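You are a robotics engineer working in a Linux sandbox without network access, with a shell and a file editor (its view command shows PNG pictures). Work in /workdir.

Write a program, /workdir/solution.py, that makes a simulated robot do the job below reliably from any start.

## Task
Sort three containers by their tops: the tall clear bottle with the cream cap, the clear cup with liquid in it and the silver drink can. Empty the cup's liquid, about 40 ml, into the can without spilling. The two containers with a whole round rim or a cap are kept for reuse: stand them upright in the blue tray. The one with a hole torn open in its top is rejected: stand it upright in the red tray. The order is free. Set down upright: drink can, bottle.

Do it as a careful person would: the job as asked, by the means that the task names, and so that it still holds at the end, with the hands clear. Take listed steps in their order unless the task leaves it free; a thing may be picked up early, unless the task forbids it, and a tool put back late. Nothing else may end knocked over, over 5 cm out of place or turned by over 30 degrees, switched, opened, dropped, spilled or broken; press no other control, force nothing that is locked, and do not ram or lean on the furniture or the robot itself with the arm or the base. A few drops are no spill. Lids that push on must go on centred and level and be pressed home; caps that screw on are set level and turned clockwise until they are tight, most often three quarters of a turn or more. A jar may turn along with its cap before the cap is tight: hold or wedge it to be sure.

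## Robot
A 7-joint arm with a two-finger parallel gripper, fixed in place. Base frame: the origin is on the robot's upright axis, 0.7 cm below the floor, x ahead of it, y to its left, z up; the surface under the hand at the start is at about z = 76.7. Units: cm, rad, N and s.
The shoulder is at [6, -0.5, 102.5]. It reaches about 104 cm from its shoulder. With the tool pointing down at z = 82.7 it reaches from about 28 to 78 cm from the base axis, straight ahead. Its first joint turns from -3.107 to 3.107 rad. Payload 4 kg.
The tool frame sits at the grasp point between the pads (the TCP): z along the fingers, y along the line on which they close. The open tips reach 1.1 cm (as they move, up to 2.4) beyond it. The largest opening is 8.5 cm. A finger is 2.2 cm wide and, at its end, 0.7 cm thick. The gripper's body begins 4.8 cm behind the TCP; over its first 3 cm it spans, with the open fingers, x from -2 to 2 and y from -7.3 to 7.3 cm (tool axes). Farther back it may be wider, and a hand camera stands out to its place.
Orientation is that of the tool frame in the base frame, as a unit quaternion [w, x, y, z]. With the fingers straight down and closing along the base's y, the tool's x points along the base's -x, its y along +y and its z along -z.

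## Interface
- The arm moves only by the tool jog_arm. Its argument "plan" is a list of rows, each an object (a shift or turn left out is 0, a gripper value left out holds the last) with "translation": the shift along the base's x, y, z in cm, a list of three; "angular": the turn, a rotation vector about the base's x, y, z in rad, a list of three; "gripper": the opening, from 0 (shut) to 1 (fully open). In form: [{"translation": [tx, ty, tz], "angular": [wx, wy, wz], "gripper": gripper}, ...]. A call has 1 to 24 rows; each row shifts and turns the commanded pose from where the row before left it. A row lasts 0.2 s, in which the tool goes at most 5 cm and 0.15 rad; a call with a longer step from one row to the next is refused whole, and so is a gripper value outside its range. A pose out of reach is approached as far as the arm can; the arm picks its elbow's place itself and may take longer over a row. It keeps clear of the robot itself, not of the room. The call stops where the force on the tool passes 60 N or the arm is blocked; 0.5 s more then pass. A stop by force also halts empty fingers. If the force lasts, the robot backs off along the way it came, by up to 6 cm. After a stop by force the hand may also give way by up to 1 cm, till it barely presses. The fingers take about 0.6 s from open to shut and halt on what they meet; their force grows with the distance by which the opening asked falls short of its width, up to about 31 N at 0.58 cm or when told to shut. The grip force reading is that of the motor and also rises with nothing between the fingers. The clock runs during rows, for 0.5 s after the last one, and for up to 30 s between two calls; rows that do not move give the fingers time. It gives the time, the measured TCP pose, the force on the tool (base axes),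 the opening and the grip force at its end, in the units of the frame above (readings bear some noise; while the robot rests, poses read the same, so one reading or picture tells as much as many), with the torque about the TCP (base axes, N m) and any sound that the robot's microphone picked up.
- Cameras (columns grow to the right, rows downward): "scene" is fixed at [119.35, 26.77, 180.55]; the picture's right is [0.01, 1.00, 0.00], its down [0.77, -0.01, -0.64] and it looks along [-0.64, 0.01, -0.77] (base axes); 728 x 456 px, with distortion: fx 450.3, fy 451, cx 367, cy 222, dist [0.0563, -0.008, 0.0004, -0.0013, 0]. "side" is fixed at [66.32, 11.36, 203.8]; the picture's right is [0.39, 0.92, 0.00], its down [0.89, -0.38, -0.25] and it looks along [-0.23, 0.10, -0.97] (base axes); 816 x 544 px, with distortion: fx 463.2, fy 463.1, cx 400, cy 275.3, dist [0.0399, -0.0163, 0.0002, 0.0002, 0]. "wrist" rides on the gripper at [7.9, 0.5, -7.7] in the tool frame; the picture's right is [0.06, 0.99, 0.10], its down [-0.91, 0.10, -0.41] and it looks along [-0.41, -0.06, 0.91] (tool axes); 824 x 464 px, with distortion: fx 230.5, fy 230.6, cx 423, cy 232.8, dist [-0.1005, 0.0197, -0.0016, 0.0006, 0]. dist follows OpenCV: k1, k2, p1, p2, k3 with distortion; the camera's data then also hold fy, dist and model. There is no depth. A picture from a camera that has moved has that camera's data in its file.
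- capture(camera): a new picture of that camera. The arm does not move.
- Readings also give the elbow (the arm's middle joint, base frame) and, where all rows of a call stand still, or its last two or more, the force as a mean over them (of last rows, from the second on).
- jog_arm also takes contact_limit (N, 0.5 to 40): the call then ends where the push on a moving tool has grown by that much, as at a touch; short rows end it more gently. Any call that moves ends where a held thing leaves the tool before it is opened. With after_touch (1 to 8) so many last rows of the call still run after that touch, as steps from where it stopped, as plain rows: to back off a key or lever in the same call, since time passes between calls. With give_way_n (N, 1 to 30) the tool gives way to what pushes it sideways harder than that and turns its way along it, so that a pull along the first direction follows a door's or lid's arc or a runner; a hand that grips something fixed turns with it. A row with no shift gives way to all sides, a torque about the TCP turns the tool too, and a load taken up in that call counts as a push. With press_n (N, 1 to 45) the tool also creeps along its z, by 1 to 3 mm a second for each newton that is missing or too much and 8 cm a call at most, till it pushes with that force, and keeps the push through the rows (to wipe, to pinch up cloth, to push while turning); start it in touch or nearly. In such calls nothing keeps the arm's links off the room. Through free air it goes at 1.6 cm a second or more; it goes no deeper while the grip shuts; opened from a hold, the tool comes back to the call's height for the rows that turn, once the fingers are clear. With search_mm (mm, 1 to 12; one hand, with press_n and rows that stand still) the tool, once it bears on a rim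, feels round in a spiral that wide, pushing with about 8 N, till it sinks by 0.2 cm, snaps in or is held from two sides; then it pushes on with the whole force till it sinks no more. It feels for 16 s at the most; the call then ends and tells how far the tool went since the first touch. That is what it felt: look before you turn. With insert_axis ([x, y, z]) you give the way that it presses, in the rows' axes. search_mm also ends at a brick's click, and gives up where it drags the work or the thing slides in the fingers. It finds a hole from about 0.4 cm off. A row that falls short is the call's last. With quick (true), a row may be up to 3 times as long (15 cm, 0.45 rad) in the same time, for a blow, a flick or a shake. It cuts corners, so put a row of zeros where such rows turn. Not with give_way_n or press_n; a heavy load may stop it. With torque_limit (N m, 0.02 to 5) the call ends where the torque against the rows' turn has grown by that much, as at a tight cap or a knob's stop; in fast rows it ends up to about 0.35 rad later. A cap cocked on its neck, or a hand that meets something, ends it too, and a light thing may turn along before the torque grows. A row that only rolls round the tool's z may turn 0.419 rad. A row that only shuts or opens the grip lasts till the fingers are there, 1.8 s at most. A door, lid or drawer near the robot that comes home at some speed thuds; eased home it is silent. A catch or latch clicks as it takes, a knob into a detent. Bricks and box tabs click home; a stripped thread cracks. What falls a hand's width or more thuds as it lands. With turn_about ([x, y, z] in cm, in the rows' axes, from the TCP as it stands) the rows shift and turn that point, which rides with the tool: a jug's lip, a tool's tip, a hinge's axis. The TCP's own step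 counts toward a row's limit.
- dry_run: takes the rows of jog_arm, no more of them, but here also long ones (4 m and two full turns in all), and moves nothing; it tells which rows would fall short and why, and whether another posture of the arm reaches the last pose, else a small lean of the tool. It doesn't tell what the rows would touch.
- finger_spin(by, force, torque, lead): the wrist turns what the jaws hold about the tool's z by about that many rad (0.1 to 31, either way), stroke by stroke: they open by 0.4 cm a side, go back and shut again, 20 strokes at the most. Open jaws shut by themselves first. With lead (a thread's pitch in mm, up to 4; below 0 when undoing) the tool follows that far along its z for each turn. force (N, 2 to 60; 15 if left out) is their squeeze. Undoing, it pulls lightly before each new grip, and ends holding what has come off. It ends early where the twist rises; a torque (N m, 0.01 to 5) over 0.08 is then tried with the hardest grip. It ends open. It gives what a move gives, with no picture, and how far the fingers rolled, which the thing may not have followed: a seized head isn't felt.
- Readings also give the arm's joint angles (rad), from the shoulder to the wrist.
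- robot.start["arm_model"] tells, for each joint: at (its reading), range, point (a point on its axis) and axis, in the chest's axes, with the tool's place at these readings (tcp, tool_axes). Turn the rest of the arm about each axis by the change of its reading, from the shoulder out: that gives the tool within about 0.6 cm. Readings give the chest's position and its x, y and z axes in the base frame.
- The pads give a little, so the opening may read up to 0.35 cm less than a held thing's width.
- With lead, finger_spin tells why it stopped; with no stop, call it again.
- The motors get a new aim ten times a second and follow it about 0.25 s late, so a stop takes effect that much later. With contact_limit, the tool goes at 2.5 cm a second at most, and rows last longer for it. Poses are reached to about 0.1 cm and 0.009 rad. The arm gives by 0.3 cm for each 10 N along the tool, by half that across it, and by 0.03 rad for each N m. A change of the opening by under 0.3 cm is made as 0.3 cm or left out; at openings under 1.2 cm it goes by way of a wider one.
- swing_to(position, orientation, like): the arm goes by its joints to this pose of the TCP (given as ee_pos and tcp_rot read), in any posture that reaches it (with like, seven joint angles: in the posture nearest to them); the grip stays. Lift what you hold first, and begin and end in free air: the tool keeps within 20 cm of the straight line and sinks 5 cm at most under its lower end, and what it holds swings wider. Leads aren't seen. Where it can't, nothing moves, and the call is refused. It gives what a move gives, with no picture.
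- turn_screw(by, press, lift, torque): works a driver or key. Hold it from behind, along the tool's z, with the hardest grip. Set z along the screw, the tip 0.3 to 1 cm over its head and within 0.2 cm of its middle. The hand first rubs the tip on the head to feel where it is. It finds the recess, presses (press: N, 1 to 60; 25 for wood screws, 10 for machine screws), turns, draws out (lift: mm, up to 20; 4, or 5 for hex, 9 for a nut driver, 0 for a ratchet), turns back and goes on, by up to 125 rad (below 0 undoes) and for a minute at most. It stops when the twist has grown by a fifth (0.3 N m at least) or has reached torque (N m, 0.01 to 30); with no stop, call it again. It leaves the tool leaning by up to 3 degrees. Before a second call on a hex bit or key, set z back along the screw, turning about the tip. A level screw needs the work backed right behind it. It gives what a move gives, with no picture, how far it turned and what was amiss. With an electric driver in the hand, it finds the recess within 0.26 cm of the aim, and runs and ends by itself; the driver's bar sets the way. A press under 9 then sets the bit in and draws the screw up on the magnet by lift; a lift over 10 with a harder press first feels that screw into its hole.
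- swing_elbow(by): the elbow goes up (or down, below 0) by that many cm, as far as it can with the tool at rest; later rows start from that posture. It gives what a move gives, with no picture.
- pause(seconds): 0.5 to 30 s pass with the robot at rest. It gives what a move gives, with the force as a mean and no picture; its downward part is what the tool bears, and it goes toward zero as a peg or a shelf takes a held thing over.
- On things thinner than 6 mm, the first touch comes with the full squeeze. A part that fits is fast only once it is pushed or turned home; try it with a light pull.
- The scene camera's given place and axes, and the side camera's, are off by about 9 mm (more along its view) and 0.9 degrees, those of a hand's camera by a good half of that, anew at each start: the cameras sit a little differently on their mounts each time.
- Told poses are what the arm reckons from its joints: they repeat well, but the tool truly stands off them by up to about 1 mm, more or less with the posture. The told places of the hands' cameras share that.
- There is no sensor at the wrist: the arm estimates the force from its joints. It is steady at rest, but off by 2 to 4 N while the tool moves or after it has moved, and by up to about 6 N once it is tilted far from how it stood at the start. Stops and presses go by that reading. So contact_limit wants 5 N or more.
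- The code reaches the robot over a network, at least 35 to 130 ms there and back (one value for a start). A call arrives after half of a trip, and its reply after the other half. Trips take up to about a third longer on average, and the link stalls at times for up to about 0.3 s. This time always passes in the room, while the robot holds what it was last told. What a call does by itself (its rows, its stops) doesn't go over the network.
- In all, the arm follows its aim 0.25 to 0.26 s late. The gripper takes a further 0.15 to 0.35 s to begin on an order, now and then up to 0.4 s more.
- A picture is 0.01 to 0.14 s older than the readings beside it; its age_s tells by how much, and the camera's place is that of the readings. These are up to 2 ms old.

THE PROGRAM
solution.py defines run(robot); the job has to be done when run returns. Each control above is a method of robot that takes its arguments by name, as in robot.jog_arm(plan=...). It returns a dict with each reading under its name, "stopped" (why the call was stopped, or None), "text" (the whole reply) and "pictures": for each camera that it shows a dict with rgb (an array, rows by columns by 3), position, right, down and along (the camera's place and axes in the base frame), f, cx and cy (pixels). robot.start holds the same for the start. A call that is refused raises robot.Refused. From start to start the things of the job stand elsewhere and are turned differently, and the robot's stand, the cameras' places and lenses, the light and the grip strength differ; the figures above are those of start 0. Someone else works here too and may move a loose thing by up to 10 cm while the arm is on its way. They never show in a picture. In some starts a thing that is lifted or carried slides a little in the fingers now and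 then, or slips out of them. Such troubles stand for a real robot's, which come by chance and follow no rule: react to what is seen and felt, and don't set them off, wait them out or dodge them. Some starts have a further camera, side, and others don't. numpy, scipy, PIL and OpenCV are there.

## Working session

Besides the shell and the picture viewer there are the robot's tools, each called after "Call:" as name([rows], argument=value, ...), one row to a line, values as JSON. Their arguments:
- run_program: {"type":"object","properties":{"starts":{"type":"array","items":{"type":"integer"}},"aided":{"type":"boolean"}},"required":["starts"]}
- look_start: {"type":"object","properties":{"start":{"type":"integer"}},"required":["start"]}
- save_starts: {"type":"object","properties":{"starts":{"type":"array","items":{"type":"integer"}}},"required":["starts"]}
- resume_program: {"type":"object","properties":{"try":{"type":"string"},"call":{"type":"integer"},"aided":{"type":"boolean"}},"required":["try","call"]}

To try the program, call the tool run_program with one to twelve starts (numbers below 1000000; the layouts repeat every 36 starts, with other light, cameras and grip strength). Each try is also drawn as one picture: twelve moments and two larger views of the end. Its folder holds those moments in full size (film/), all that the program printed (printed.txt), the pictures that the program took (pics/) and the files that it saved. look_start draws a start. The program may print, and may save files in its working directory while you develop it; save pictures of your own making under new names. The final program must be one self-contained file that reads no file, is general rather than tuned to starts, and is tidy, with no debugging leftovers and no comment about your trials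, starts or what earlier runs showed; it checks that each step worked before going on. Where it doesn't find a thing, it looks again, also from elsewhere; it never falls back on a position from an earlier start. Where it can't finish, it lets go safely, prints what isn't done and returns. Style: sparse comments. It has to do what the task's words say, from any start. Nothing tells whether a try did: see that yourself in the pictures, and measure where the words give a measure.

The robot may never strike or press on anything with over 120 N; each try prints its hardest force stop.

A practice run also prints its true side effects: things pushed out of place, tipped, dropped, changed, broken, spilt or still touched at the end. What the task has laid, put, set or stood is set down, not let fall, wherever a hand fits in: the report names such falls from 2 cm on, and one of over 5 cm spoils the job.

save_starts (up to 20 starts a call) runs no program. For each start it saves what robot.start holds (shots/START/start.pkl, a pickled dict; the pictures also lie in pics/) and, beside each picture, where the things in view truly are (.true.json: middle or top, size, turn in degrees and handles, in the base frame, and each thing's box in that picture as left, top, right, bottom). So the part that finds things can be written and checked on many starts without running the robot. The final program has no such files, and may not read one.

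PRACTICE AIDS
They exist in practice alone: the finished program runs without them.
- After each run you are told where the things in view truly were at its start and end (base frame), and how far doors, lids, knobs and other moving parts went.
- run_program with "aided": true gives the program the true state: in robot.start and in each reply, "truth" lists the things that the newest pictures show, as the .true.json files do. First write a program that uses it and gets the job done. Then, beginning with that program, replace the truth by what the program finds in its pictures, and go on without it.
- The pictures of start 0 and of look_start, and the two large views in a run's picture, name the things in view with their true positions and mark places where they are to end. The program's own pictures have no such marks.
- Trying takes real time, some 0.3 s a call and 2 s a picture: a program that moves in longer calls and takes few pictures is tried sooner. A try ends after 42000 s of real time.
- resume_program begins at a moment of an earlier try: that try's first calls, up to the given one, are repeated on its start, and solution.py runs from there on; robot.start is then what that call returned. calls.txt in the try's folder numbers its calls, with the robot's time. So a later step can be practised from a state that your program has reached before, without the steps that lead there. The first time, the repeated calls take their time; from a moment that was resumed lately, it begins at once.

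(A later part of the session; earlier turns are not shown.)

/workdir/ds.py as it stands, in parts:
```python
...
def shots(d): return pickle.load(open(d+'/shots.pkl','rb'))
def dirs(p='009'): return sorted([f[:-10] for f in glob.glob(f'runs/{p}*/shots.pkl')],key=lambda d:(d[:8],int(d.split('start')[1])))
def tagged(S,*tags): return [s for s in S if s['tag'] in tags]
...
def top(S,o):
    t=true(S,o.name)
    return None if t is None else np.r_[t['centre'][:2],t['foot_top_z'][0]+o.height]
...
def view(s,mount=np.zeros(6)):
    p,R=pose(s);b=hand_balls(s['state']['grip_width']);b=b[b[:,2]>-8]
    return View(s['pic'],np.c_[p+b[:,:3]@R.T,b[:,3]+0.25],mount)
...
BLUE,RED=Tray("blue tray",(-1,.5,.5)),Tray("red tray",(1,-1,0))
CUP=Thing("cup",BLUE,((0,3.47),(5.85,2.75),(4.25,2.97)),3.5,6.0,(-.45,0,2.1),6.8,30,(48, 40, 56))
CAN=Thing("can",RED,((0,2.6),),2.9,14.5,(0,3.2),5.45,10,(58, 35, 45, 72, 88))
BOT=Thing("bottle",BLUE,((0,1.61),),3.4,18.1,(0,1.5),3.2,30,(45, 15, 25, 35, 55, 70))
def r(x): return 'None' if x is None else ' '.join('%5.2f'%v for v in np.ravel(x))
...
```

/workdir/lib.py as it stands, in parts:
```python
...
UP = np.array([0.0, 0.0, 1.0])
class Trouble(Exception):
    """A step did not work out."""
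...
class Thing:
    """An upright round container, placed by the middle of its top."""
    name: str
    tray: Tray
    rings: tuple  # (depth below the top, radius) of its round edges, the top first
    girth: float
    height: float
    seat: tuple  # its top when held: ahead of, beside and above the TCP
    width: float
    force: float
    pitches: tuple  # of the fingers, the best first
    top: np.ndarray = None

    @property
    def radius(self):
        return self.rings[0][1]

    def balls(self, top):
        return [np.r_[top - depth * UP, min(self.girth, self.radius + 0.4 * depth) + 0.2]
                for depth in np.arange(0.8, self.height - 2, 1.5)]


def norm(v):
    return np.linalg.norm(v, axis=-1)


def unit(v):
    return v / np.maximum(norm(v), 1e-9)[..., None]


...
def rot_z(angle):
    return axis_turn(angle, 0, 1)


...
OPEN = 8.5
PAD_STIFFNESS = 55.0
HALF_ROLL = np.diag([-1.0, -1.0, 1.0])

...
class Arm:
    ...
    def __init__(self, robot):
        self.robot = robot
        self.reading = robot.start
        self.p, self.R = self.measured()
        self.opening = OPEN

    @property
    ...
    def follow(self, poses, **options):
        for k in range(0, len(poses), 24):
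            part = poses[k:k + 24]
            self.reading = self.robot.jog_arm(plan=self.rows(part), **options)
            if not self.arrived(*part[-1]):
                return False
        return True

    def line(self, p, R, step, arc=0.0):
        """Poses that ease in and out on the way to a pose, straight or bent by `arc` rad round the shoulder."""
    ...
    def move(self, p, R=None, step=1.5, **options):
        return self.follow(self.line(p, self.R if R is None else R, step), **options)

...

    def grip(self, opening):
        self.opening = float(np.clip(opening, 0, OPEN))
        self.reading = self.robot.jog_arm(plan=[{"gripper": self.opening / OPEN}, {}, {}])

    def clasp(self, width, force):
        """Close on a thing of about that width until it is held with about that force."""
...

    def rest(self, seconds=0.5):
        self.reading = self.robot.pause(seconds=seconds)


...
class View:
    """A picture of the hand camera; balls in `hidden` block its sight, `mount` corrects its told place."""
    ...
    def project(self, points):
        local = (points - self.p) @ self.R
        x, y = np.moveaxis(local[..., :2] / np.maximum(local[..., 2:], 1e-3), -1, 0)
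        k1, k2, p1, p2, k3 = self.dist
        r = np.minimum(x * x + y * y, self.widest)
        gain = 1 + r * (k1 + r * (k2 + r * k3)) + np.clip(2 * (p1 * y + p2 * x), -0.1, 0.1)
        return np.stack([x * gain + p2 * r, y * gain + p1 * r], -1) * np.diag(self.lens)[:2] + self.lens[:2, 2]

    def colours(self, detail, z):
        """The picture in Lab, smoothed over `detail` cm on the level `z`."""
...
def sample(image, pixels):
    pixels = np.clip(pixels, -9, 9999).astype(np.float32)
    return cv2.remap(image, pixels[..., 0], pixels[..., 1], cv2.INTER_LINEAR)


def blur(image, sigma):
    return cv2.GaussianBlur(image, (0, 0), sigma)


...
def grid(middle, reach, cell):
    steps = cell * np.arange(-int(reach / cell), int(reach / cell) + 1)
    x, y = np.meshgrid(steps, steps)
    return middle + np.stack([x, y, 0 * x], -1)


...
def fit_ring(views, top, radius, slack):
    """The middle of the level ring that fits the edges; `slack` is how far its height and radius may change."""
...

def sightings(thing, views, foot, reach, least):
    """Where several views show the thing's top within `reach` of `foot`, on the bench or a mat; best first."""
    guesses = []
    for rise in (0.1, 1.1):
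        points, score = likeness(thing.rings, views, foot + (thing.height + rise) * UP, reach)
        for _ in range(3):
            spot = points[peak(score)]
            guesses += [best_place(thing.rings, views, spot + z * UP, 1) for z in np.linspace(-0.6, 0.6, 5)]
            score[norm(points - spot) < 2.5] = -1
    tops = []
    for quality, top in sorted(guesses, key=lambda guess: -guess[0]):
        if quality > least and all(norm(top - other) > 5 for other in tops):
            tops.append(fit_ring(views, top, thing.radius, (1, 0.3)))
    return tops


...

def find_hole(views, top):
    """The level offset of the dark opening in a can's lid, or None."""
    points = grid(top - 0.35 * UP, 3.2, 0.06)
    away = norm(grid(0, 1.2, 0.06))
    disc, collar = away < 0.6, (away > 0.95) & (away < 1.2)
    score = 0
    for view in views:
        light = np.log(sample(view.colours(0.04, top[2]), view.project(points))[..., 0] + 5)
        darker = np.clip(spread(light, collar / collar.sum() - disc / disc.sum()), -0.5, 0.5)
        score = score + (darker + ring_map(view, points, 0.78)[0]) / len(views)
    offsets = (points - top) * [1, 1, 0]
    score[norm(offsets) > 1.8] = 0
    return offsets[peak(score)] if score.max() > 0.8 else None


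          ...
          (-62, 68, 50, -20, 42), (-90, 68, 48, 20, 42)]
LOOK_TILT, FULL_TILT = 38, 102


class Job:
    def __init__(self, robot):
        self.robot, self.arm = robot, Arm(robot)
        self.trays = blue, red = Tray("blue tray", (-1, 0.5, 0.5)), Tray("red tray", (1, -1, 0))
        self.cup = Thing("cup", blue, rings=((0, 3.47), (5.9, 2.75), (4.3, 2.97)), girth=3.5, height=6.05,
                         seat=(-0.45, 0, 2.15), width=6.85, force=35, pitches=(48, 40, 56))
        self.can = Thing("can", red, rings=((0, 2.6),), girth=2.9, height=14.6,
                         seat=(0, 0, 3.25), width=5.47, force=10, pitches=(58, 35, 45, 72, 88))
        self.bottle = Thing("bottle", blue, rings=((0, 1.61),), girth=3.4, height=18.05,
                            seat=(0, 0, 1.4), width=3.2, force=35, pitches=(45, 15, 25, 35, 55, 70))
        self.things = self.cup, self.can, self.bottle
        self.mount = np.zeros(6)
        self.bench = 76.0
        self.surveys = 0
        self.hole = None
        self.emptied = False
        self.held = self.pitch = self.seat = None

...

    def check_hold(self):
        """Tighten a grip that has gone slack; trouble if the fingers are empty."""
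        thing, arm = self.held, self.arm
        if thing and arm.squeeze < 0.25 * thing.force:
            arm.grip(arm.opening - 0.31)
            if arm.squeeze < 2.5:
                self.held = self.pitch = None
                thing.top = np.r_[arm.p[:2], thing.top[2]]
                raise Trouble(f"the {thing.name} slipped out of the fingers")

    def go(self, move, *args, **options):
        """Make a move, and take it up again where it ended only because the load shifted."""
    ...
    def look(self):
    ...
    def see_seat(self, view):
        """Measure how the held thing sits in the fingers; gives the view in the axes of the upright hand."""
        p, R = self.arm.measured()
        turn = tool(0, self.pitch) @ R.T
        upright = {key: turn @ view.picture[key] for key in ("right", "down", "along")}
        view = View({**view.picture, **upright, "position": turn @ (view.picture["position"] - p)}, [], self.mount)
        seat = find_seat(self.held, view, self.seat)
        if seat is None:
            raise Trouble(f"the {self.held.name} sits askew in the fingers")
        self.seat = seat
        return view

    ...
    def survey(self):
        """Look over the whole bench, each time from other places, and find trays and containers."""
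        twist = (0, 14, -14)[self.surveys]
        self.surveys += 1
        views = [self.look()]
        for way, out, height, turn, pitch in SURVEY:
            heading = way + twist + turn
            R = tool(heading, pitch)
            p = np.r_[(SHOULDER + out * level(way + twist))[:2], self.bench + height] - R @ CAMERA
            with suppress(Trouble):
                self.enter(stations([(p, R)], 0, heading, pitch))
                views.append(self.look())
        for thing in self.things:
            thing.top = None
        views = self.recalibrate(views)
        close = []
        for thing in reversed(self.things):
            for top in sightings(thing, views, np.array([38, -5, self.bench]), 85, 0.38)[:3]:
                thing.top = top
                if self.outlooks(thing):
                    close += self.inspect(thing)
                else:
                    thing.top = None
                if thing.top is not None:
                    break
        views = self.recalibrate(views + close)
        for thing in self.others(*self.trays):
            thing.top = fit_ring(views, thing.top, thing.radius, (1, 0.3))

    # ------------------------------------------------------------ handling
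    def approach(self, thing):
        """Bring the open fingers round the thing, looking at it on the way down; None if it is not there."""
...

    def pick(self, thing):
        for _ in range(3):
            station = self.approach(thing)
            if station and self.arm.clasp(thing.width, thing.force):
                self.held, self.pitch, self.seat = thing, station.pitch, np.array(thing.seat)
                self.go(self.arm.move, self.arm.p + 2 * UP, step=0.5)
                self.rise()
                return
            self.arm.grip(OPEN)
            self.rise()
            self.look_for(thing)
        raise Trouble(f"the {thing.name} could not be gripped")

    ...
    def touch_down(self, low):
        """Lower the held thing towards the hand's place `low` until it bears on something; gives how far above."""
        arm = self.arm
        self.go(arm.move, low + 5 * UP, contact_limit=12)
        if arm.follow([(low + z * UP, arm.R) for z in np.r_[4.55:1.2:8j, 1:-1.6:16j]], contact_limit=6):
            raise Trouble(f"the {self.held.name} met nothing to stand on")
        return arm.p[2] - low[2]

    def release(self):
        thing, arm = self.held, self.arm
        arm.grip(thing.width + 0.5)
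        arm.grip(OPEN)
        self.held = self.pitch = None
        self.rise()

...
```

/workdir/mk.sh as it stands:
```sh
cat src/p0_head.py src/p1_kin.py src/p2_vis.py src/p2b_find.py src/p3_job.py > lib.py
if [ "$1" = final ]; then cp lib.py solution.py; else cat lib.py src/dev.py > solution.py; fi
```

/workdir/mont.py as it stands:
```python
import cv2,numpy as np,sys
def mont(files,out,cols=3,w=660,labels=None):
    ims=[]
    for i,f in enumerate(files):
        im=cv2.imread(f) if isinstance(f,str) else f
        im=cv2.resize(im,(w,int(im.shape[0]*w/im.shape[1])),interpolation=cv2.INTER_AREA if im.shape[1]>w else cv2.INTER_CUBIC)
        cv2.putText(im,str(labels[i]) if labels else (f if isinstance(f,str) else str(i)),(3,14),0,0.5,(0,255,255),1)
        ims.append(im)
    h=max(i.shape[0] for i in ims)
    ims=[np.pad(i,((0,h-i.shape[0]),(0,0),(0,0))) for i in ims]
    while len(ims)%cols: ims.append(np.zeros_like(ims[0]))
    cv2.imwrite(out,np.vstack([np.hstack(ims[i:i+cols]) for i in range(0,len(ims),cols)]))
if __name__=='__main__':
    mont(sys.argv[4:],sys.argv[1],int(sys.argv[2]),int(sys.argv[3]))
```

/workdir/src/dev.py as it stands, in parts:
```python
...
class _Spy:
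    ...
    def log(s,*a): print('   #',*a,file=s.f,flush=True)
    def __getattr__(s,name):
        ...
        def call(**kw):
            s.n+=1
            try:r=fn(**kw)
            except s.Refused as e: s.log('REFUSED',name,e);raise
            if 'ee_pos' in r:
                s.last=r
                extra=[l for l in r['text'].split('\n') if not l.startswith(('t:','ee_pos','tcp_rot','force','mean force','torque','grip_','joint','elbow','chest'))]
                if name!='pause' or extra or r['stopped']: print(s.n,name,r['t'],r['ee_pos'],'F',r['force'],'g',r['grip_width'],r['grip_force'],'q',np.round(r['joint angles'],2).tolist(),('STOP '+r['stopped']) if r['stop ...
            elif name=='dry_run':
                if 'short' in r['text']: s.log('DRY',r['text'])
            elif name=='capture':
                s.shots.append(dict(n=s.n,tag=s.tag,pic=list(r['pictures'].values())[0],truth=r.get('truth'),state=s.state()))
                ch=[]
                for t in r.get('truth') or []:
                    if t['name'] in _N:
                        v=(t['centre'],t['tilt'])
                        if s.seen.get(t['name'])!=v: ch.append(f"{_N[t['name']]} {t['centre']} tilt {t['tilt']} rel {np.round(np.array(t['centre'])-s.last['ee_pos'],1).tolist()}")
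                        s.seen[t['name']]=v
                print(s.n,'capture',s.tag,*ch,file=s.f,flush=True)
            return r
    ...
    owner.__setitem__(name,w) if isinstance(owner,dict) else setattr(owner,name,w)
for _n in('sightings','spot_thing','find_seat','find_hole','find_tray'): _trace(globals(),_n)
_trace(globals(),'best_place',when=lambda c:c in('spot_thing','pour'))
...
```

```bash
cd /workdir && cat mv.py; python3 mv.py 'runs/009*' | cut -c1-170; python3 mv.py 'runs/010*' | cut -c1-170
```

```text
import pickle,glob,sys,numpy as np
for f in sorted(glob.glob(sys.argv[1]+'/shots.pkl')):
    S=pickle.load(open(f,'rb'));seen={};print('==',f,len(S))
    for s in S:
        for t in s['truth'] or []:
            c=np.array(t['centre']);o=seen.get(t['name'])
            if o is not None and (np.linalg.norm(c-o[0])>0.25):
                rel=c-s['state']['ee_pos'];
                held=s['state']['grip_width']<8 and np.linalg.norm(rel[:2])<2
                if not held: print('  ',s['n'],s['tag'],'| prev',o[1],t['name'],o[0],'->',c,t['tilt'])
                elif o[2] is not None and np.linalg.norm(rel-o[2])>.3 and t['tilt']<20 and s['tag']!='postpour': print('   slip',s['n'],s['tag'],t['name'],o[2].round(1),rel.round(1),t['tilt'],s['state']['grip_width'])
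            rel=c-s['state']['ee_pos']
            seen[t['name']]=(c,s['tag'],rel if np.linalg.norm(rel[:2])<2 else None)
== runs/009_start1/shots.pkl 60
   115 placed cup | prev low blue tray alcohol dipping cup [39.1 24.6 86.1] -> [39.1 24.5 80.2] 0
   162 placed can | prev low red tray empty drink can [27.1 62.8 90.4] -> [27.1 62.7 84.5] 0
   209 placed bottle | prev low blue tray alcohol bottle [39.2 33.3 91.5] -> [39.2 33.3 85.6] 0
   209 placed bottle | prev low blue tray bottle cap [39.2 33.3 99.7] -> [39.2 33.3 93.8] 0
== runs/009_start13/shots.pkl 60
   slip 75 high cup alcohol dipping cup [ 0.  -0.  -0.6] [ 0.1 -0.  -0.9] 2 6.77
   83 tilted | prev prepour empty drink can [  9.  -33.7  83.9] -> [  9.3 -33.6  83.9] 0
   89 poured | prev tilted empty drink can [  9.3 -33.6  83.9] -> [ 11.  -33.5  83.9] 0
   93 postpour | prev poured empty drink can [ 11.  -33.5  83.9] -> [ 12.7 -33.4  83.9] 0
   slip 104 over blue tray alcohol dipping cup [ 0.7  0.  -0.3] [ 0.4  0.6 -0.3] 1 6.56
   114 placed cup | prev low blue tray alcohol dipping cup [ 28.7 -21.9  86.3] -> [ 28.6 -22.   80. ] 0
   161 placed can | prev low red tray empty drink can [ 60.2 -22.6  90.1] -> [ 60.2 -22.7  84.3] 0
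   209 placed bottle | prev low blue tray alcohol bottle [ 27.7 -31.3  91.3] -> [ 27.8 -31.3  85.4] 0
   209 placed bottle | prev low blue tray bottle cap [ 27.7 -31.3  99.5] -> [ 27.8 -31.3  93.6] 0
== runs/009_start18/shots.pkl 55
   117 placed cup | prev low blue tray alcohol dipping cup [36.1 30.6 84.7] -> [36.1 30.6 78.9] 0
   164 placed can | prev low red tray empty drink can [32.9 56.  89. ] -> [33.  55.9 83.1] 0
   200 trouble | prev trouble alcohol bottle [ 47.1  40.9 100.4] -> [55.4 49.7 78.8] 90
   200 trouble | prev trouble bottle cap [ 47.1  40.8 108.6] -> [60.8 55.9 78.8] 90
== runs/009_start2/shots.pkl 56
   115 placed cup | prev low blue tray alcohol dipping cup [33.4 22.3 86.2] -> [33.4 22.3 80.3] 0
   slip 141 trouble empty drink can [ 0.   0.1 -4.1] [  0.1   0.7 -12.3] 0 4.69
   194 placed bottle | prev low blue tray alcohol bottle [42.2 20.2 91.6] -> [42.1 20.2 85.7] 0
   194 placed bottle | prev low blue tray bottle cap [42.1 20.2 99.8] -> [42.1 20.2 93.9] 0
== runs/009_start3/shots.pkl 61
   slip 99 insA blue tray alcohol dipping cup [-0.1  0.3 -0.4] [-0.3  0.8  0. ] 1 6.49
   slip 102 insB blue tray alcohol dipping cup [-0.3  0.8  0. ] [0.1 0.8 0.1] 1 6.49
   slip 107 over blue tray alcohol dipping cup [0.1 0.8 0.1] [0.9 0.1 0.1] 1 6.49
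   117 placed cup | prev low blue tray alcohol dipping cup [46.2 30.1 86.2] -> [46.2 30.1 79.6] 0
   165 placed can | prev low red tray empty drink can [27.9 50.7 89.7] -> [27.9 50.7 83.9] 0
   slip 191 high bottle alcohol bottle [ 0.  -0.1 -8.6] [ -0.1  -0.  -11.1] 0 3.19
   slip 191 high bottle bottle cap [-0.1 -0.1 -0.3] [-0.1 -0.1 -2.8] 0 3.19
== runs/009_start30/shots.pkl 60
   116 placed cup | prev low blue tray alcohol dipping cup [34.4 52.8 84.4] -> [34.3 52.8 78.5] 0
   212 placed bottle | prev low blue tray alcohol bottle [41.9 47.9 89.8] -> [41.9 47.9 83.8] 0
   212 placed bottle | prev low blue tray bottle cap [41.8 48.  98. ] -> [41.9 47.9 92.1] 0
== runs/009_start36/shots.pkl 60
   116 placed cup | prev low blue tray alcohol dipping cup [39.  33.5 86. ] -> [39.  33.5 80.1] 0
   163 placed can | prev low red tray empty drink can [30.7 69.6 90.2] -> [30.7 69.6 84.4] 0
   211 placed bottle | prev low blue tray alcohol bottle [40.4 42.1 91.4] -> [40.4 42.1 85.5] 0
   211 placed bottle | prev low blue tray bottle cap [40.4 42.1 99.6] -> [40.4 42.1 93.7] 0
== runs/009_start39/shots.pkl 60
   115 placed cup | prev low blue tray alcohol dipping cup [45.3 30.  85.5] -> [45.3 30.1 79.6] 0
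   163 placed can | prev low red tray empty drink can [27.8 50.8 89.7] -> [27.8 50.8 83.9] 0
   210 placed bottle | prev low blue tray alcohol bottle [36.6 29.1 90.9] -> [36.6 29.1 85. ] 0
   210 placed bottle | prev low blue tray bottle cap [36.6 29.1 99.1] -> [36.6 29.1 93.2] 0
== runs/009_start4/shots.pkl 51
   115 placed cup | prev low blue tray alcohol dipping cup [51.1 30.2 85.7] -> [51.1 30.2 79.6] 0
   146 trouble | prev trouble empty drink can [32.6 13.2 94.7] -> [25.5  9.2 78.6] 91
   183 trouble | prev trouble alcohol bottle [ 50.9  41.1 101. ] -> [50.8 41.  84.5] 0
   183 trouble | prev trouble bottle cap [ 50.9  41.1 109.2] -> [50.8 41.  92.8] 0
== runs/009_start5/shots.pkl 60
   119 placed cup | prev low blue tray alcohol dipping cup [48.7 31.5 85.5] -> [48.7 31.5 79.6] 0
   166 placed can | prev low red tray empty drink can [29.5 60.5 89.8] -> [29.5 60.5 83.9] 0
   214 placed bottle | prev low blue tray alcohol bottle [40.1 29.6 90.8] -> [40.1 29.6 85. ] 0
   214 placed bottle | prev low blue tray bottle cap [40.1 29.5 99. ] -> [40.1 29.6 93.2] 0
== runs/009_start7/shots.pkl 60
   115 placed cup | prev low blue tray alcohol dipping cup [37.5 35.1 85.3] -> [37.5 35.3 79.1] 0
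   163 placed can | prev low red tray empty drink can [33.2 67.  89.2] -> [33.2 67.  83.3] 0
   211 placed bottle | prev low blue tray alcohol bottle [36.1 43.7 90.3] -> [36.1 43.7 84.4] 0
   211 placed bottle | prev low blue tray bottle cap [36.  43.7 98.5] -> [36.1 43.7 92.7] 0
== runs/009_start8/shots.pkl 60
   slip 107 over blue tray alcohol dipping cup [-0.   0.3 -0.6] [ 0.3 -0.1 -0.3] 3 6.59
   117 placed cup | prev low blue tray alcohol dipping cup [41.  24.8 85. ] -> [40.9 24.7 78.8] 0
   slip 149 insA red tray empty drink can [-0.1  0.  -4.1] [-0.  -0.1 -4.3] 1 5.04
   166 placed can | prev low red tray empty drink can [32.5 48.3 88.7] -> [32.5 48.4 83.1] 0
   214 placed bottle | prev low blue tray alcohol bottle [32.7 21.  90.1] -> [32.6 20.9 84.2] 0
   214 placed bottle | prev low blue tray bottle cap [32.7 20.9 98.3] -> [32.6 20.9 92.4] 0
== runs/010_start13/shots.pkl 43
   slip 92 line_up alcohol dipping cup [-0.4 -0.1 -6.7] [-0.4 -0.1 -1. ] 1 6.94
   slip 103 pour alcohol dipping cup [-0.9 -0.1 -0.5] [-0.2  0.  -1. ] 0 6.83
   115 stand cup | prev place cup alcohol dipping cup [ 12.7 -41.7 101.3] -> [ 27.6 -31.4  80. ] 0
   slip 131 place can empty drink can [  0.1  -0.  -10.8] [ 0.1  0.  -4.1] 1 5.44
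   139 stand can | prev place can empty drink can [ 42.8 -27.9 105.5] -> [ 60.  -22.6  84.3] 0
   slip 156 place bottle alcohol bottle [ -0.    0.  -13.1] [-0.1 -0.  -8.3] 0 3.16
   slip 156 place bottle bottle cap [-0.   0.  -4.9] [-0.1 -0.  -0.1] 0 3.16
   164 stand bottle | prev place bottle alcohol bottle [ 10.6 -27.  102.4] -> [ 28.  -22.5  85.4] 0
   164 stand bottle | prev place bottle bottle cap [ 10.6 -27.  110.6] -> [ 28.  -22.5  93.6] 0
== runs/010_start2/shots.pkl 44
   slip 94 line_up alcohol dipping cup [ 0.2  0.4 -6.5] [-0.   0.2 -0.9] 1 6.83
   slip 105 pour alcohol dipping cup [-0.2  0.7 -0.5] [-0.   0.1 -0.7] 0 6.8
   117 stand cup | prev place cup alcohol dipping cup [ 28.8  32.  101.7] -> [42.3 20.2 80.3] 0
   slip 134 place can empty drink can [ -0.1   0.1 -10.4] [ 0.4  0.1 -5.5] 1 5.24
   150 stand can | prev place can empty drink can [ 26.4  34.6 104.4] -> [41.8 43.8 84.6] 0
   slip 169 place bottle alcohol bottle [  0.1   0.  -13.1] [-0.  -0.  -8.4] 0 3.2
   slip 169 place bottle bottle cap [ 0.1  0.  -4.9] [ 0.1 -0.  -0.1] 0 3.2
   177 stand bottle | prev place bottle alcohol bottle [ 16.5  28.6 102.6] -> [33.3 22.2 85.7] 0
   177 stand bottle | prev place bottle bottle cap [ 16.6  28.6 110.9] -> [33.3 22.2 93.9] 0
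== runs/010_start3/shots.pkl 106
   slip 94 line_up alcohol dipping cup [-0.1 -0.4 -6.5] [ 0.1 -0.1 -0.8] 2 6.85
   slip 105 pour alcohol dipping cup [ 0.2 -0.5 -0.5] [ 0.  -0.1 -0.7] 2 6.85
   124 stand cup | prev place cup alcohol dipping cup [ 27.7  27.9 101.1] -> [45.5 30.2 79.6] 0
   148 inspect can | prev approach can empty drink can [42.7  9.9 83.5] -> [42.9  9.6 83.5] 0
   248 survey | prev survey rubber band [72.8 58.9 77.5] -> [78.9 49.4 77.5] 180
   slip 397 place bottle alcohol bottle [  0.   0. -13.] [-0.1  0.  -8.3] 0 3.19
   slip 397 place bottle bottle cap [ 0.   0.  -4.8] [ 0.   0.  -0.1] 0 3.19
   405 stand bottle | prev place bottle alcohol bottle [ 37.5  11.2 101.5] -> [36.5 29.1 85. ] 0
   405 stand bottle | prev place bottle bottle cap [ 37.6  11.2 109.7] -> [36.5 29.1 93.2] 0
   slip 439 place can empty drink can [ -0.2  -0.1 -10.8] [ 0.1  0.  -3.9] 1 5.21
   447 stand can | prev place can empty drink can [ 33.1  33.5 104.5] -> [27.9 50.8 83.9] 0
== runs/010_start4/shots.pkl 43
   slip 94 line_up alcohol dipping cup [ 0.   0.4 -6.4] [-0.2  0.4 -0.9] 1 6.8
   slip 105 pour alcohol dipping cup [-0.4  0.6 -0.4] [-0.1  0.2 -0.4] 1 6.72
   117 stand cup | prev place cup alcohol dipping cup [ 35.3  38.2 101.4] -> [51.4 30.3 79.6] 0
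   slip 134 place can empty drink can [ -0.2  -0.1 -10.9] [ 0.1  0.  -4.1] 1 5.29
   142 stand can | prev place can empty drink can [ 19.8  53.2 105. ] -> [37.5 56.6 83.8] 0
   slip 159 place bottle alcohol bottle [  0.    0.  -13.1] [ 0.1  0.  -8.3] 0 3.16
   slip 159 place bottle bottle cap [ 0.   0.  -4.8] [ 0.1  0.  -0.1] 0 3.16
   167 stand bottle | prev place bottle alcohol bottle [ 24.2  29.7 101.9] -> [42.1 29.4 84.9] 0
   167 stand bottle | prev place bottle bottle cap [ 24.2  29.7 110.1] -> [42.1 29.4 93.2] 0
```

```bash
cd /workdir && cat > tmp.py <<'EOF'
from ds import *
out=[]
for d in dirs('010')[:3]:
    S=shots(d);t=top(S,BOT)
    best=[]
    for s in tagged(S,'inspect bottle','survey'):
        tt=[x for x in s['truth'] if x['name']=='alcohol bottle']
        if not tt: continue
        t=np.r_[tt[0]['centre'][:2],tt[0]['foot_top_z'][0]+18.05]
        v=View(s['pic'],[],S[-1]['mount']);r_=v.p-t
        best.append((norm(r_[:2])/norm(r_)**2,v,t))
    _,v,t=max(best,key=lambda b:b[0])
    side=unit(np.cross(v.p-t,UP))
    a,b=np.meshgrid(np.arange(-4.5,4.5,.02),np.arange(-1.5,9,.02))
    im=sample(v.rgb[...,::-1].copy(),v.project(t+a[...,None]*side-b[...,None]*UP))
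    for z in range(0,9): cv2.line(im,(0,int((z+1.5)/.02)),(25,int((z+1.5)/.02)),(0,0,255),1)
    for x in (-1.6,1.6): cv2.line(im,(int((x+4.5)/.02),0),(int((x+4.5)/.02),600),(0,255,0),1)
    out.append(im);print(v.p-t)
cv2.imwrite('tmp_a.png',np.hstack(out))
print([x for x in S[-1]['truth'] if 'cap' in x['name']])
EOF
python3 tmp.py
```

```text
[-26.57  -4.87  19.77]
[-26.38 -10.89  20.26]
[-27.19 -13.57  21.88]
[{'name': 'bottle cap', 'centre': [42.1, 29.4, 93.2], 'size': [3.2, 3.2, 2.8], 'yaw': -150.0, 'tilt': 0, 'foot_top_z': [91.8, 94.6]}]
```

View /workdir/tmp_a.png

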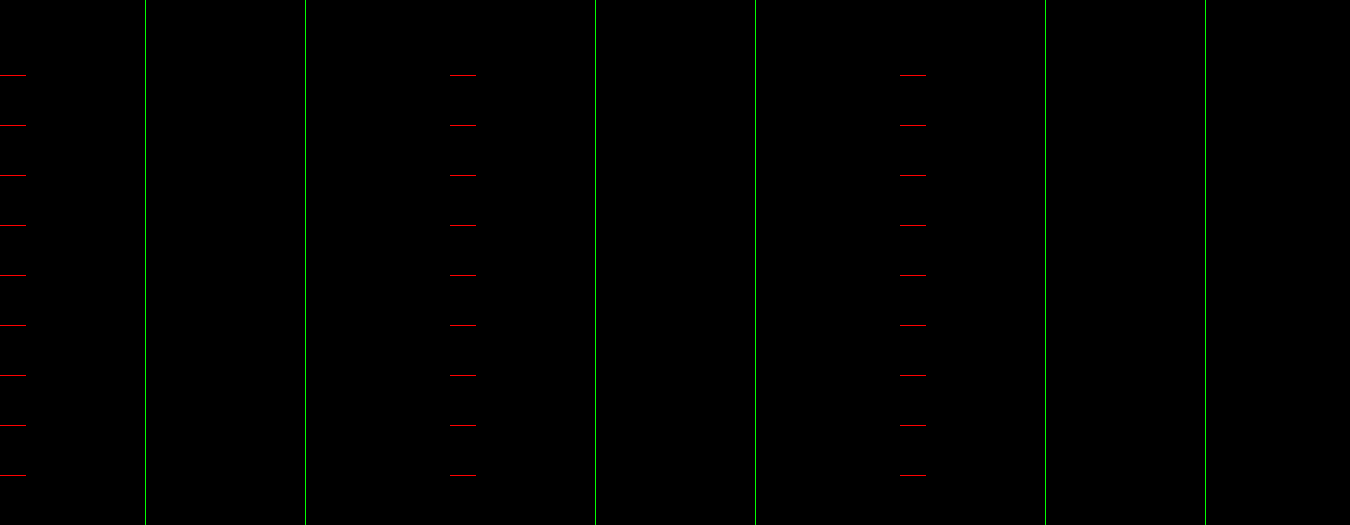

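```bash
cd /workdir && sed -i 's/^        best.append/        if sample(v.clear,v.project((t-np.array([[0],[4],[7]])*UP)[None])).min()>.5: best.append/' tmp.py && python3 tmp.py
```

```text
[-47.78  22.31  16.85]
[-38.86   7.72  15.82]
[-48.57  14.16  17.72]
[{'name': 'bottle cap', 'centre': [42.1, 29.4, 93.2], 'size': [3.2, 3.2, 2.8], 'yaw': -150.0, 'tilt': 0, 'foot_top_z': [91.8, 94.6]}]
```

View /workdir/tmp_a.png

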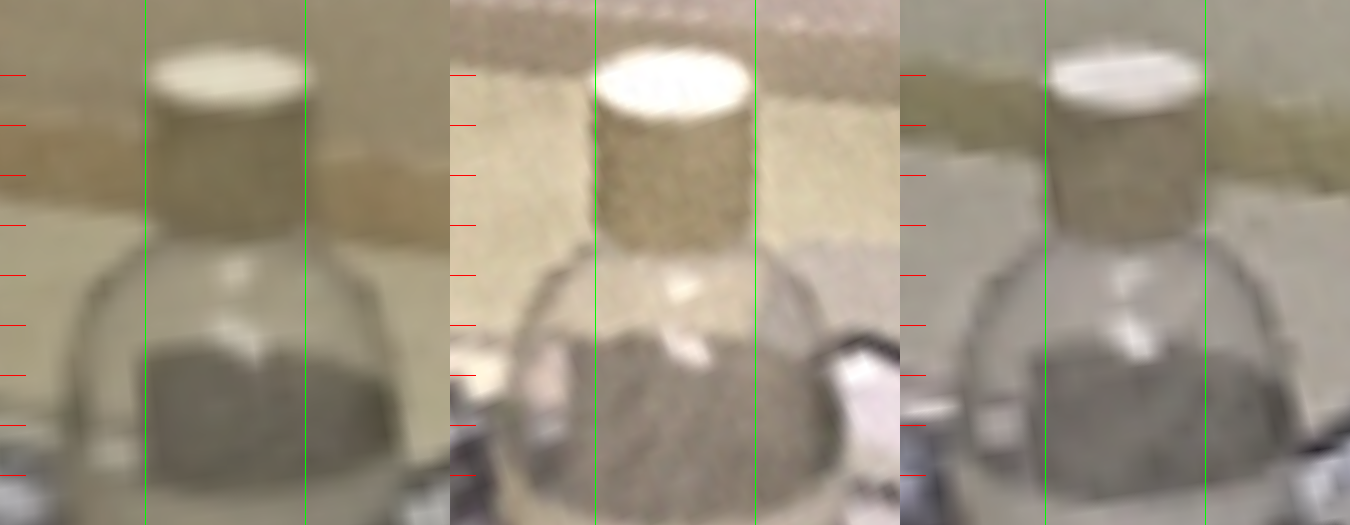

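```bash
cd /workdir && python3 - <<'EOF'
def sub(f,a,b):
    s=open(f).read();assert s.count(a)==1,(f,a,s.count(a));open(f,'w').write(s.replace(a,b))
sub('src/p0_head.py','''    force: float
    pitches: tuple  # of the fingers, the best first
''','''    pitches: tuple  # of the fingers, the best first
    frail: bool = False
''')
sub('src/p1_kin.py','PAD_STIFFNESS = 55.0\n','')
s=open('src/p1_kin.py').read()
i,j=s.index('    def grip('),s.index('    def rest(')
s=s[:i]+'''    def grip(self, *openings):
        for opening in openings:
            self.reading = self.robot.jog_arm(plan=[{"gripper": float(opening) / OPEN}, {}, {}])

'''+s[j:]
s=s.replace("        self.opening = OPEN\n","")
open('src/p1_kin.py','w').write(s)
f='src/p3_job.py'
sub(f,'width=6.85, force=35,','width=6.85,')
sub(f,'seat=(0, 0, 3.25), width=5.47, force=10, pitches=(58, 35, 45, 72, 88))','seat=(0.4, 0, 2.9), width=5.4, pitches=(58, 50, 66, 42), frail=True)')
sub(f,'width=3.2, force=35,','width=3.2,')
s=open(f).read()
i,j=s.index('    def check_hold('),s.index('    def go(')
s=s[:i]+'''    def lose_hold(self):
        thing, self.held, self.pitch = self.held, None, None
        thing.top = np.r_[self.arm.p[:2], thing.top[2]]
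        raise Trouble(f"the {thing.name} slipped out of the fingers")

    def check_hold(self):
        """Trouble if the fingers are empty; a frail thing is held too lightly to be felt."""
        if self.held is None:
            return
        if self.held.frail:
            if self.arm.slipped:
                self.see_seat(self.look())
        elif self.arm.squeeze < 2.5:
            self.lose_hold()

'''+s[j:]
open(f,'w').write(s)
sub(f,'''        if seat is None:
            raise Trouble(f"the {self.held.name} sits''','''        if seat is None and self.held.frail:
            self.lose_hold()
        if seat is None:
            raise Trouble(f"the {self.held.name} sits''')
sub(f,'''    def pick(self, thing):
        for _ in range(3):
            station = self.approach(thing)
            if station and self.arm.clasp(thing.width, thing.force):
''','''    def clasp(self, thing):
        arm = self.arm
        arm.grip(thing.width + 0.5, thing.width - 0.65)
        return arm.squeeze > 5 and abs(arm.reading["grip_width"] - thing.width) < 0.5

    def ease_on(self, thing):
        """Close a millimetre at a time until a frail thing comes along; one millimetre more may crush it."""
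        arm, opening, turns = self.arm, thing.width + 0.3, 0
        low, R = arm.p, arm.R
        while opening > thing.width - 0.55:
            arm.grip(opening + 0.4, opening)
            before = self.look()
            arm.move(low + TRIAL_LIFT * UP, step=0.5)
            arm.rest(2)
            rise = find_rise(thing, before, self.look(), TRIAL_LIFT)
            if rise > 0.8 * TRIAL_LIFT and (arm.squeeze > 0.7 or turns == 4):
                return True
            arm.move(low + (TRIAL_LIFT - rise) * UP, step=0.5)
            arm.grip(opening + 0.8)
            if rise > 0.2 * TRIAL_LIFT and turns < 4:
                turns += 1  # a slack hold: no can is quite round, so try across another diameter
            else:
                opening -= 0.1
            arm.move(low, rot_z(0.08 * (0, 1, 0, -1, -2)[turns]) @ R, step=0.5)
        return False

    def pick(self, thing):
        for _ in range(3):
            station = self.approach(thing)
            if station and (self.ease_on if thing.frail else self.clasp)(thing):
''')
sub(f,'LOOK_TILT, FULL_TILT = 38, 102\n','LOOK_TILT, FULL_TILT = 38, 102\nTRIAL_LIFT = 1.2\n')
sub(f,'''        if arm.follow([(low + z * UP, arm.R) for z in np.r_[4.55:1.2:8j, 1:-1.6:16j]], contact_limit=6):
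            raise''','''        heights = np.r_[4.55:1.2:8j, 1:-0.4 if self.held.frail else -1.6:16j]
        if arm.follow([(low + z * UP, arm.R) for z in heights], contact_limit=6) and not self.held.frail:
            raise''')
sub(f,'''        arm.grip(thing.width + 0.5)
        arm.grip(OPEN)
''','''        arm.grip(thing.width + 0.6, OPEN)
''')
sub(f,'''            thing.top = fit_ring(views, thing.top, thing.radius, (1, 0.3))
''','''            thing.top = fit_top(thing, views, thing.top, self.bench)
''')
f='src/p2b_find.py'
sub(f,'''def sightings(''','''def fit_top(thing, views, top, bench):
    """The thing's top from several views; a sunken lid must not make it seem shorter than it is."""
    top = fit_ring(views, top, thing.radius, (1, 0.3))
    return np.r_[top[:2], max(top[2], bench + thing.height)]


def sightings(''')
sub(f,'tops.append(fit_ring(views, top, thing.radius, (1, 0.3)))','tops.append(fit_top(thing, views, top, foot[2]))')
sub(f,'''def find_hole(''','''def find_rise(thing, before, after, most):
    """How far the thing's top has risen from one view to the other."""
    points = grid(thing.top - 0.2 * UP, thing.radius + 0.5, 0.06)

    def detail(view, rise):
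        light = np.log(sample(view.colours(0.04, thing.top[2]), view.project(points + rise * UP))[..., 0] + 5)
        return unit((light - blur(light, 4))[norm(points - thing.top) < thing.radius])

    return max(np.linspace(0, most, 9), key=lambda rise: detail(before, 0) @ detail(after, rise))


def find_hole(''')
sub('src/dev.py',"'find_hole',","'find_hole','find_rise',")
sub('src/dev.py',"if name!='pause' or extra","if name!='pause' or kw.get('seconds',0)>1 or extra")
EOF
sed -i 's/6.8,30,(48/6.8,(48/; s/(0,3.2),5.45,10,/(.4,0,2.9),5.4,/; s/(0,1.5),3.2,30,/(0,0,1.4),3.2,/' ds.py; sh mk.sh; python3 plantest.py | grep -c "NO"; python3 -m pyflakes lib.py 2>/dev/null
```

```text
3
```

Call:
run_program(starts=[0,2,3,4,8,30], aided=true)

```text
start 0: the program ran to its end; ended at 477 s after 236 calls; force stops 0; side effects: none; picture: runs/019_start0/film.png
truly, at the start (base frame, cm): alcohol dipping cup middle [38.8, -4.4, 79.7], turned -113.0 degrees; empty drink can middle [30.3, 12.0, 84.0], turned 58.0 degrees; blue sorting tray middle [39.7, 37.9, 78.7], turned -9.0 degrees; red sorting tray middle [30.7, 69.4, 78.7], turned 176.0 degrees; alcohol bottle middle [86.7, 24.3, 86.3], turned -157.0 degrees
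truly, at the end (base frame, cm): alcohol dipping cup middle [38.9, 33.6, 80.1], turned -79.0 degrees; empty drink can middle [30.6, 69.6, 84.4], turned 50.0 degrees; blue sorting tray middle [39.7, 37.9, 78.7], turned -9.0 degrees; red sorting tray middle [30.7, 69.4, 78.7], turned 175.0 degrees; alcohol bottle middle [40.4, 42.6, 85.5], turned -112.0 degrees; bottle cap middle [40.4, 42.6, 93.7], turned -112.0 degrees; grey heating plate plug middle [55.2, 24.6, 79.8], turned -1.0 degrees; power strip switch middle [59.3, 24.5, 79.6], turned to -11.0 degrees (shut -11.0, open 11.0); grey USB plug middle [63.0, 24.5, 84.0], turned -1.0 degrees; white phone charger middle [63.0, 24.5, 80.9], turned -1.0 degrees; yellow power strip middle [60.8, 24.5, 78.1], turned -1.0 degrees; white charging lead middle [62.5, 15.6, 81.0]; black iron plug middle [66.6, 24.4, 79.8], turned -1.0 degrees; grey heating plate cord middle [55.2, -1.8, 77.4]
truly, parts that move: heating plate switch turns from -11 (shut) to 11 (open) degrees: -11 at the start, -11 to -11 on the way, -11 at the end; soldering iron switch turns from -11 (shut) to 11 (open) degrees: -11 at the start, -11 to -11 on the way, -11 at the end; power strip switch turns from -11 (shut) to 11 (open) degrees: -11 at the start, -11 to -11 on the way, -11 at the end; parts scale tare button slides from 0 (shut) to 2 (open) mm: -0 at the start, -0 to -0 on the way, -0 at the end; pliers handle turns from 0 (shut) to 32 (open) degrees: -0 at the start, -0 to -0 on the way, -0 at the end

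start 2: the program ran to its end; ended at 480 s after 240 calls; force stops 0; side effects: none; picture: runs/019_start2/film.png
truly, at the start (base frame, cm): alcohol dipping cup middle [34.5, -13.5, 79.9], turned 73.0 degrees; empty drink can middle [36.3, 7.8, 84.2], turned 103.0 degrees; blue sorting tray middle [37.8, 21.2, 78.9], turned -103.0 degrees; red sorting tray middle [41.6, 43.7, 78.9], turned 5.0 degrees; alcohol bottle middle [85.5, 8.7, 86.5], turned -162.0 degrees; grey heating plate plug middle [54.2, 11.7, 80.0], turned -6.0 degrees; grey USB plug middle [62.0, 10.9, 84.1], turned -6.0 degrees; white charging lead middle [60.0, 2.3, 81.0]
truly, at the end (base frame, cm): alcohol dipping cup middle [42.3, 20.2, 80.3], turned 146.0 degrees; empty drink can middle [41.5, 43.6, 84.6], turned 178.0 degrees; blue sorting tray middle [37.8, 21.2, 78.9], turned -103.0 degrees; red sorting tray middle [41.6, 43.7, 78.9], turned 5.0 degrees; alcohol bottle middle [33.2, 22.3, 85.7], turned -159.0 degrees; bottle cap middle [33.2, 22.3, 93.9], turned -159.0 degrees; grey heating plate plug middle [54.2, 11.7, 80.0], turned -6.0 degrees; grey USB plug middle [62.0, 10.9, 84.1], turned -6.0 degrees; power strip switch middle [58.3, 11.2, 79.8], turned to -11.0 degrees (shut -11.0, open 11.0); white phone charger middle [62.0, 10.9, 81.1], turned -6.0 degrees; yellow power strip middle [59.8, 11.1, 78.3], turned -6.0 degrees; black iron plug middle [65.5, 10.5, 80.0], turned -6.0 degrees; white charging lead middle [60.0, 2.3, 81.0]; beige rag middle [64.1, 51.4, 76.9], its own corners [[58.2, 58.4, 77.0], [55.7, 48.9, 76.9], [69.9, 44.6, 76.9], [72.4, 54.1, 77.0]], 100% lying open; white tablet frame middle [74.8, 28.2, 78.4], turned -103.0 degrees
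truly, parts that move: heating plate switch turns from -11 (shut) to 11 (open) degrees: -11 at the start, -11 to -11 on the way, -11 at the end; power strip switch turns from -11 (shut) to 11 (open) degrees: -11 at the start, -11 to -11 on the way, -11 at the end; pliers handle turns from 0 (shut) to 32 (open) degrees: 0 at the start, 0 to 0 on the way, 0 at the end; tweezer leaf turns from 0 (shut) to 4 (open) degrees: -0 at the start, -0 to -0 on the way, -0 at the end; soldering iron switch turns from -11 (shut) to 11 (open) degrees: -11 at the start, -11 to -11 on the way, -11 at the end; parts scale tare button slides from 0 (shut) to 2 (open) mm: -0 at the start, -0 to -0 on the way, -0 at the end

start 3: the program ran to its end; ended at 487 s after 247 calls; force stops 0; side effects: none; picture: runs/019_start3/film.png
truly, at the start (base frame, cm): alcohol dipping cup middle [41.6, 1.2, 79.2], turned 148.0 degrees; empty drink can middle [42.7, 9.9, 83.5], turned 122.0 degrees; blue sorting tray middle [41.0, 29.6, 78.2], turned 96.0 degrees; red sorting tray middle [27.9, 50.7, 78.2], turned 8.0 degrees; alcohol bottle middle [83.4, 15.2, 85.8], turned -155.0 degrees
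truly, at the end (base frame, cm): alcohol dipping cup middle [45.6, 30.3, 79.6], turned 84.0 degrees; empty drink can middle [27.9, 50.9, 83.9], turned -169.0 degrees; blue sorting tray middle [41.0, 29.6, 78.2], turned 96.0 degrees; red sorting tray middle [27.9, 50.7, 78.2], turned 8.0 degrees; alcohol bottle middle [36.4, 29.2, 85.0], turned -142.0 degrees; bottle cap middle [36.4, 29.2, 93.2], turned -142.0 degrees; beige rag middle [56.9, 54.9, 76.3], its own corners [[50.1, 61.2, 76.3], [48.8, 51.4, 76.3], [63.5, 48.9, 76.3], [64.7, 58.6, 76.3]], 100% lying open; grey heating plate plug middle [51.9, 14.3, 79.4], turned 1.0 degrees; grey USB plug middle [59.7, 14.5, 83.5], turned 1.0 degrees; white tablet frame middle [69.6, 34.7, 77.7], turned -102.0 degrees; power strip switch middle [56.0, 14.4, 79.1], turned to -11.0 degrees (shut -11.0, open 11.0); white phone charger middle [59.7, 14.5, 80.5], turned 1.0 degrees; yellow power strip middle [57.5, 14.4, 77.6], turned 1.0 degrees; black iron plug middle [63.3, 14.5, 79.4], turned 1.0 degrees; black glass surround middle [55.2, 67.5, 77.5], turned -121.0 degrees; tweezer leaf middle [71.1, 51.3, 78.0], turned to -0.0 degrees (shut 0.0, open 4.0)
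truly, parts that move: heating plate switch turns from -11 (shut) to 11 (open) degrees: -11 at the start, -11 to -11 on the way, -11 at the end; power strip switch turns from -11 (shut) to 11 (open) degrees: -11 at the start, -11 to -11 on the way, -11 at the end; pliers handle turns from 0 (shut) to 32 (open) degrees: 0 at the start, 0 to 0 on the way, 0 at the end; tweezer leaf turns from 0 (shut) to 4 (open) degrees: -0 at the start, -0 to -0 on the way, -0 at the end; soldering iron switch turns from -11 (shut) to 11 (open) degrees: -11 at the start, -11 to -11 on the way, -11 at the end

start 4: the program ran to its end; ended at 467 s after 228 calls; force stops 0; side effects: none; picture: runs/019_start4/film.png
truly, at the start (base frame, cm): alcohol dipping cup middle [40.0, -6.8, 79.2], turned -45.0 degrees; empty drink can middle [32.6, 13.2, 83.4], turned -148.0 degrees; blue sorting tray middle [46.7, 29.8, 78.1], turned 95.0 degrees; red sorting tray middle [37.4, 56.7, 78.1], turned -125.0 degrees; alcohol bottle middle [85.7, 18.6, 85.7], turned -155.0 degrees
truly, at the end (base frame, cm): alcohol dipping cup middle [51.4, 30.2, 79.6], turned 23.0 degrees; empty drink can middle [37.5, 56.7, 83.8], turned -83.0 degrees; blue sorting tray middle [46.7, 29.8, 78.1], turned 95.0 degrees; red sorting tray middle [37.4, 56.7, 78.1], turned -125.0 degrees; alcohol bottle middle [42.1, 29.5, 84.9], turned -150.0 degrees; bottle cap middle [42.1, 29.5, 93.2], turned -150.0 degrees; grey USB plug middle [62.1, 18.1, 83.4], turned 1.0 degrees; grey heating plate plug middle [54.3, 18.1, 79.3], turned 1.0 degrees; white tablet frame middle [70.3, 35.7, 77.6], turned -90.0 degrees; white phone charger middle [62.1, 18.1, 80.4], turned 1.0 degrees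; power strip switch middle [58.4, 18.1, 79.0], turned to -11.0 degrees (shut -11.0, open 11.0); beige rag middle [59.6, 58.6, 76.2], its own corners [[52.9, 64.9, 76.2], [51.6, 55.2, 76.2], [66.2, 52.5, 76.2], [67.6, 62.2, 76.3]], 100% lying open; yellow power strip middle [59.9, 18.1, 77.5], turned 1.0 degrees; black iron plug middle [65.7, 18.2, 79.3], turned 1.0 degrees; tweezer leaf middle [73.9, 54.9, 78.0], turned to -0.0 degrees (shut 0.0, open 4.0); curved tweezers middle [74.1, 54.9, 77.5], turned -65.0 degrees
truly, parts that move: heating plate switch turns from -11 (shut) to 11 (open) degrees: -11 at the start, -11 to -11 on the way, -11 at the end; power strip switch turns from -11 (shut) to 11 (open) degrees: -11 at the start, -11 to -11 on the way, -11 at the end; pliers handle turns from 0 (shut) to 32 (open) degrees: -0 at the start, -0 to -0 on the way, -0 at the end; tweezer leaf turns from 0 (shut) to 4 (open) degrees: -0 at the start, -0 to -0 on the way, -0 at the end; soldering iron switch turns from -11 (shut) to 11 (open) degrees: -11 at the start, -11 to -11 on the way, -11 at the end; parts scale tare button slides from 0 (shut) to 2 (open) mm: -0 at the start, -0 to -0 on the way, -0 at the end

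start 8: the program ran to its end; ended at 469 s after 244 calls; force stops 0; side effects: none; picture: runs/019_start8/film.png
truly, at the start (base frame, cm): alcohol dipping cup middle [32.0, -8.7, 78.4], turned 6.0 degrees; empty drink can middle [35.9, -0.7, 82.7], turned 92.0 degrees; blue sorting tray middle [36.7, 22.9, 77.4], turned 117.0 degrees; red sorting tray middle [32.5, 48.6, 77.4], turned -31.0 degrees; alcohol bottle middle [88.2, 14.1, 85.0], turned -154.0 degrees; grey heating plate plug middle [56.7, 13.0, 78.6], turned 2.0 degrees; grey USB plug middle [64.5, 13.2, 82.7], turned 2.0 degrees; power strip switch middle [60.8, 13.1, 78.3], turned to -11.0 degrees (shut -11.0, open 11.0); white phone charger middle [64.5, 13.2, 79.7], turned 2.0 degrees; yellow power strip middle [62.3, 13.2, 76.8], turned 2.0 degrees
truly, at the end (base frame, cm): alcohol dipping cup middle [40.7, 25.1, 78.8], turned -10.0 degrees; empty drink can middle [32.6, 48.7, 83.1], turned 124.0 degrees; blue sorting tray middle [36.7, 22.9, 77.4], turned 117.0 degrees; red sorting tray middle [32.5, 48.6, 77.4], turned -31.0 degrees; alcohol bottle middle [32.7, 20.6, 84.2], turned -86.0 degrees; bottle cap middle [32.7, 20.6, 92.4], turned -86.0 degrees; grey heating plate plug middle [56.7, 13.0, 78.6], turned 2.0 degrees; power strip switch middle [60.8, 13.1, 78.3], turned to -11.0 degrees (shut -11.0, open 11.0); grey USB plug middle [64.5, 13.2, 82.7], turned 2.0 degrees; white phone charger middle [64.5, 13.2, 79.7], turned 2.0 degrees; yellow power strip middle [62.3, 13.2, 76.8], turned 2.0 degrees; white charging lead middle [63.7, 4.4, 79.6]; black iron plug middle [68.1, 13.3, 78.6], turned 2.0 degrees
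truly, parts that move: power strip switch turns from -11 (shut) to 11 (open) degrees: -11 at the start, -11 to -11 on the way, -11 at the end; heating plate switch turns from -11 (shut) to 11 (open) degrees: -11 at the start, -11 to -11 on the way, -11 at the end; pliers handle turns from 0 (shut) to 32 (open) degrees: 0 at the start, 0 to 0 on the way, 0 at the end; tweezer leaf turns from 0 (shut) to 4 (open) degrees: -0 at the start, -0 to -0 on the way, -0 at the end; soldering iron switch turns from -11 (shut) to 11 (open) degrees: -11 at the start, -11 to -11 on the way, -11 at the end; parts scale tare button slides from 0 (shut) to 2 (open) mm: -0 at the start, -0 to -0 on the way, -0 at the end

start 30: the program ran to its end; ended at 461 s after 227 calls; force stops 0; side effects: none; picture: runs/019_start30/film.png
truly, at the start (base frame, cm): alcohol dipping cup middle [36.3, 5.6, 78.1], turned 69.0 degrees; empty drink can middle [33.5, 13.0, 82.3], turned -140.0 degrees; blue sorting tray middle [38.0, 50.3, 77.0], turned -123.0 degrees; red sorting tray middle [31.6, 76.4, 77.0], turned -94.0 degrees; alcohol bottle middle [87.7, 27.8, 84.6], turned -152.0 degrees
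truly, at the end (base frame, cm): alcohol dipping cup middle [41.8, 47.6, 78.5], turned 82.0 degrees; empty drink can middle [31.6, 76.5, 82.7], turned -154.0 degrees; blue sorting tray middle [38.0, 50.4, 77.0], turned -123.0 degrees; red sorting tray middle [31.6, 76.4, 77.0], turned -94.0 degrees; alcohol bottle middle [34.4, 52.7, 83.8], turned -99.0 degrees; bottle cap middle [34.4, 52.7, 92.1], turned -99.0 degrees; grey heating plate plug middle [56.3, 25.3, 78.2], turned 4.0 degrees; grey USB plug middle [64.1, 25.8, 82.3], turned 4.0 degrees; power strip switch middle [60.4, 25.6, 77.9], turned to -11.0 degrees (shut -11.0, open 11.0); white phone charger middle [64.1, 25.8, 79.3], turned 4.0 degrees; yellow power strip middle [61.9, 25.7, 76.4], turned 4.0 degrees; black iron plug middle [67.7, 26.1, 78.2], turned 4.0 degrees; white charging lead middle [63.0, 16.8, 79.1]; beige rag middle [59.1, 66.1, 75.1], its own corners [[52.1, 72.0, 75.1], [51.3, 62.2, 75.1], [66.1, 60.4, 75.1], [66.8, 70.2, 75.2]], 100% lying open
truly, parts that move: heating plate switch turns from -11 (shut) to 11 (open) degrees: -11 at the start, -11 to -11 on the way, -11 at the end; power strip switch turns from -11 (shut) to 11 (open) degrees: -11 at the start, -11 to -11 on the way, -11 at the end; soldering iron switch turns from -11 (shut) to 11 (open) degrees: -11 at the start, -11 to -11 on the way, -11 at the end; tweezer leaf turns from 0 (shut) to 4 (open) degrees: -0 at the start, -0 to -0 on the way, -0 at the end; pliers handle turns from 0 (shut) to 32 (open) degrees: 0 at the start, 0 to 0 on the way, 0 at the end
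```

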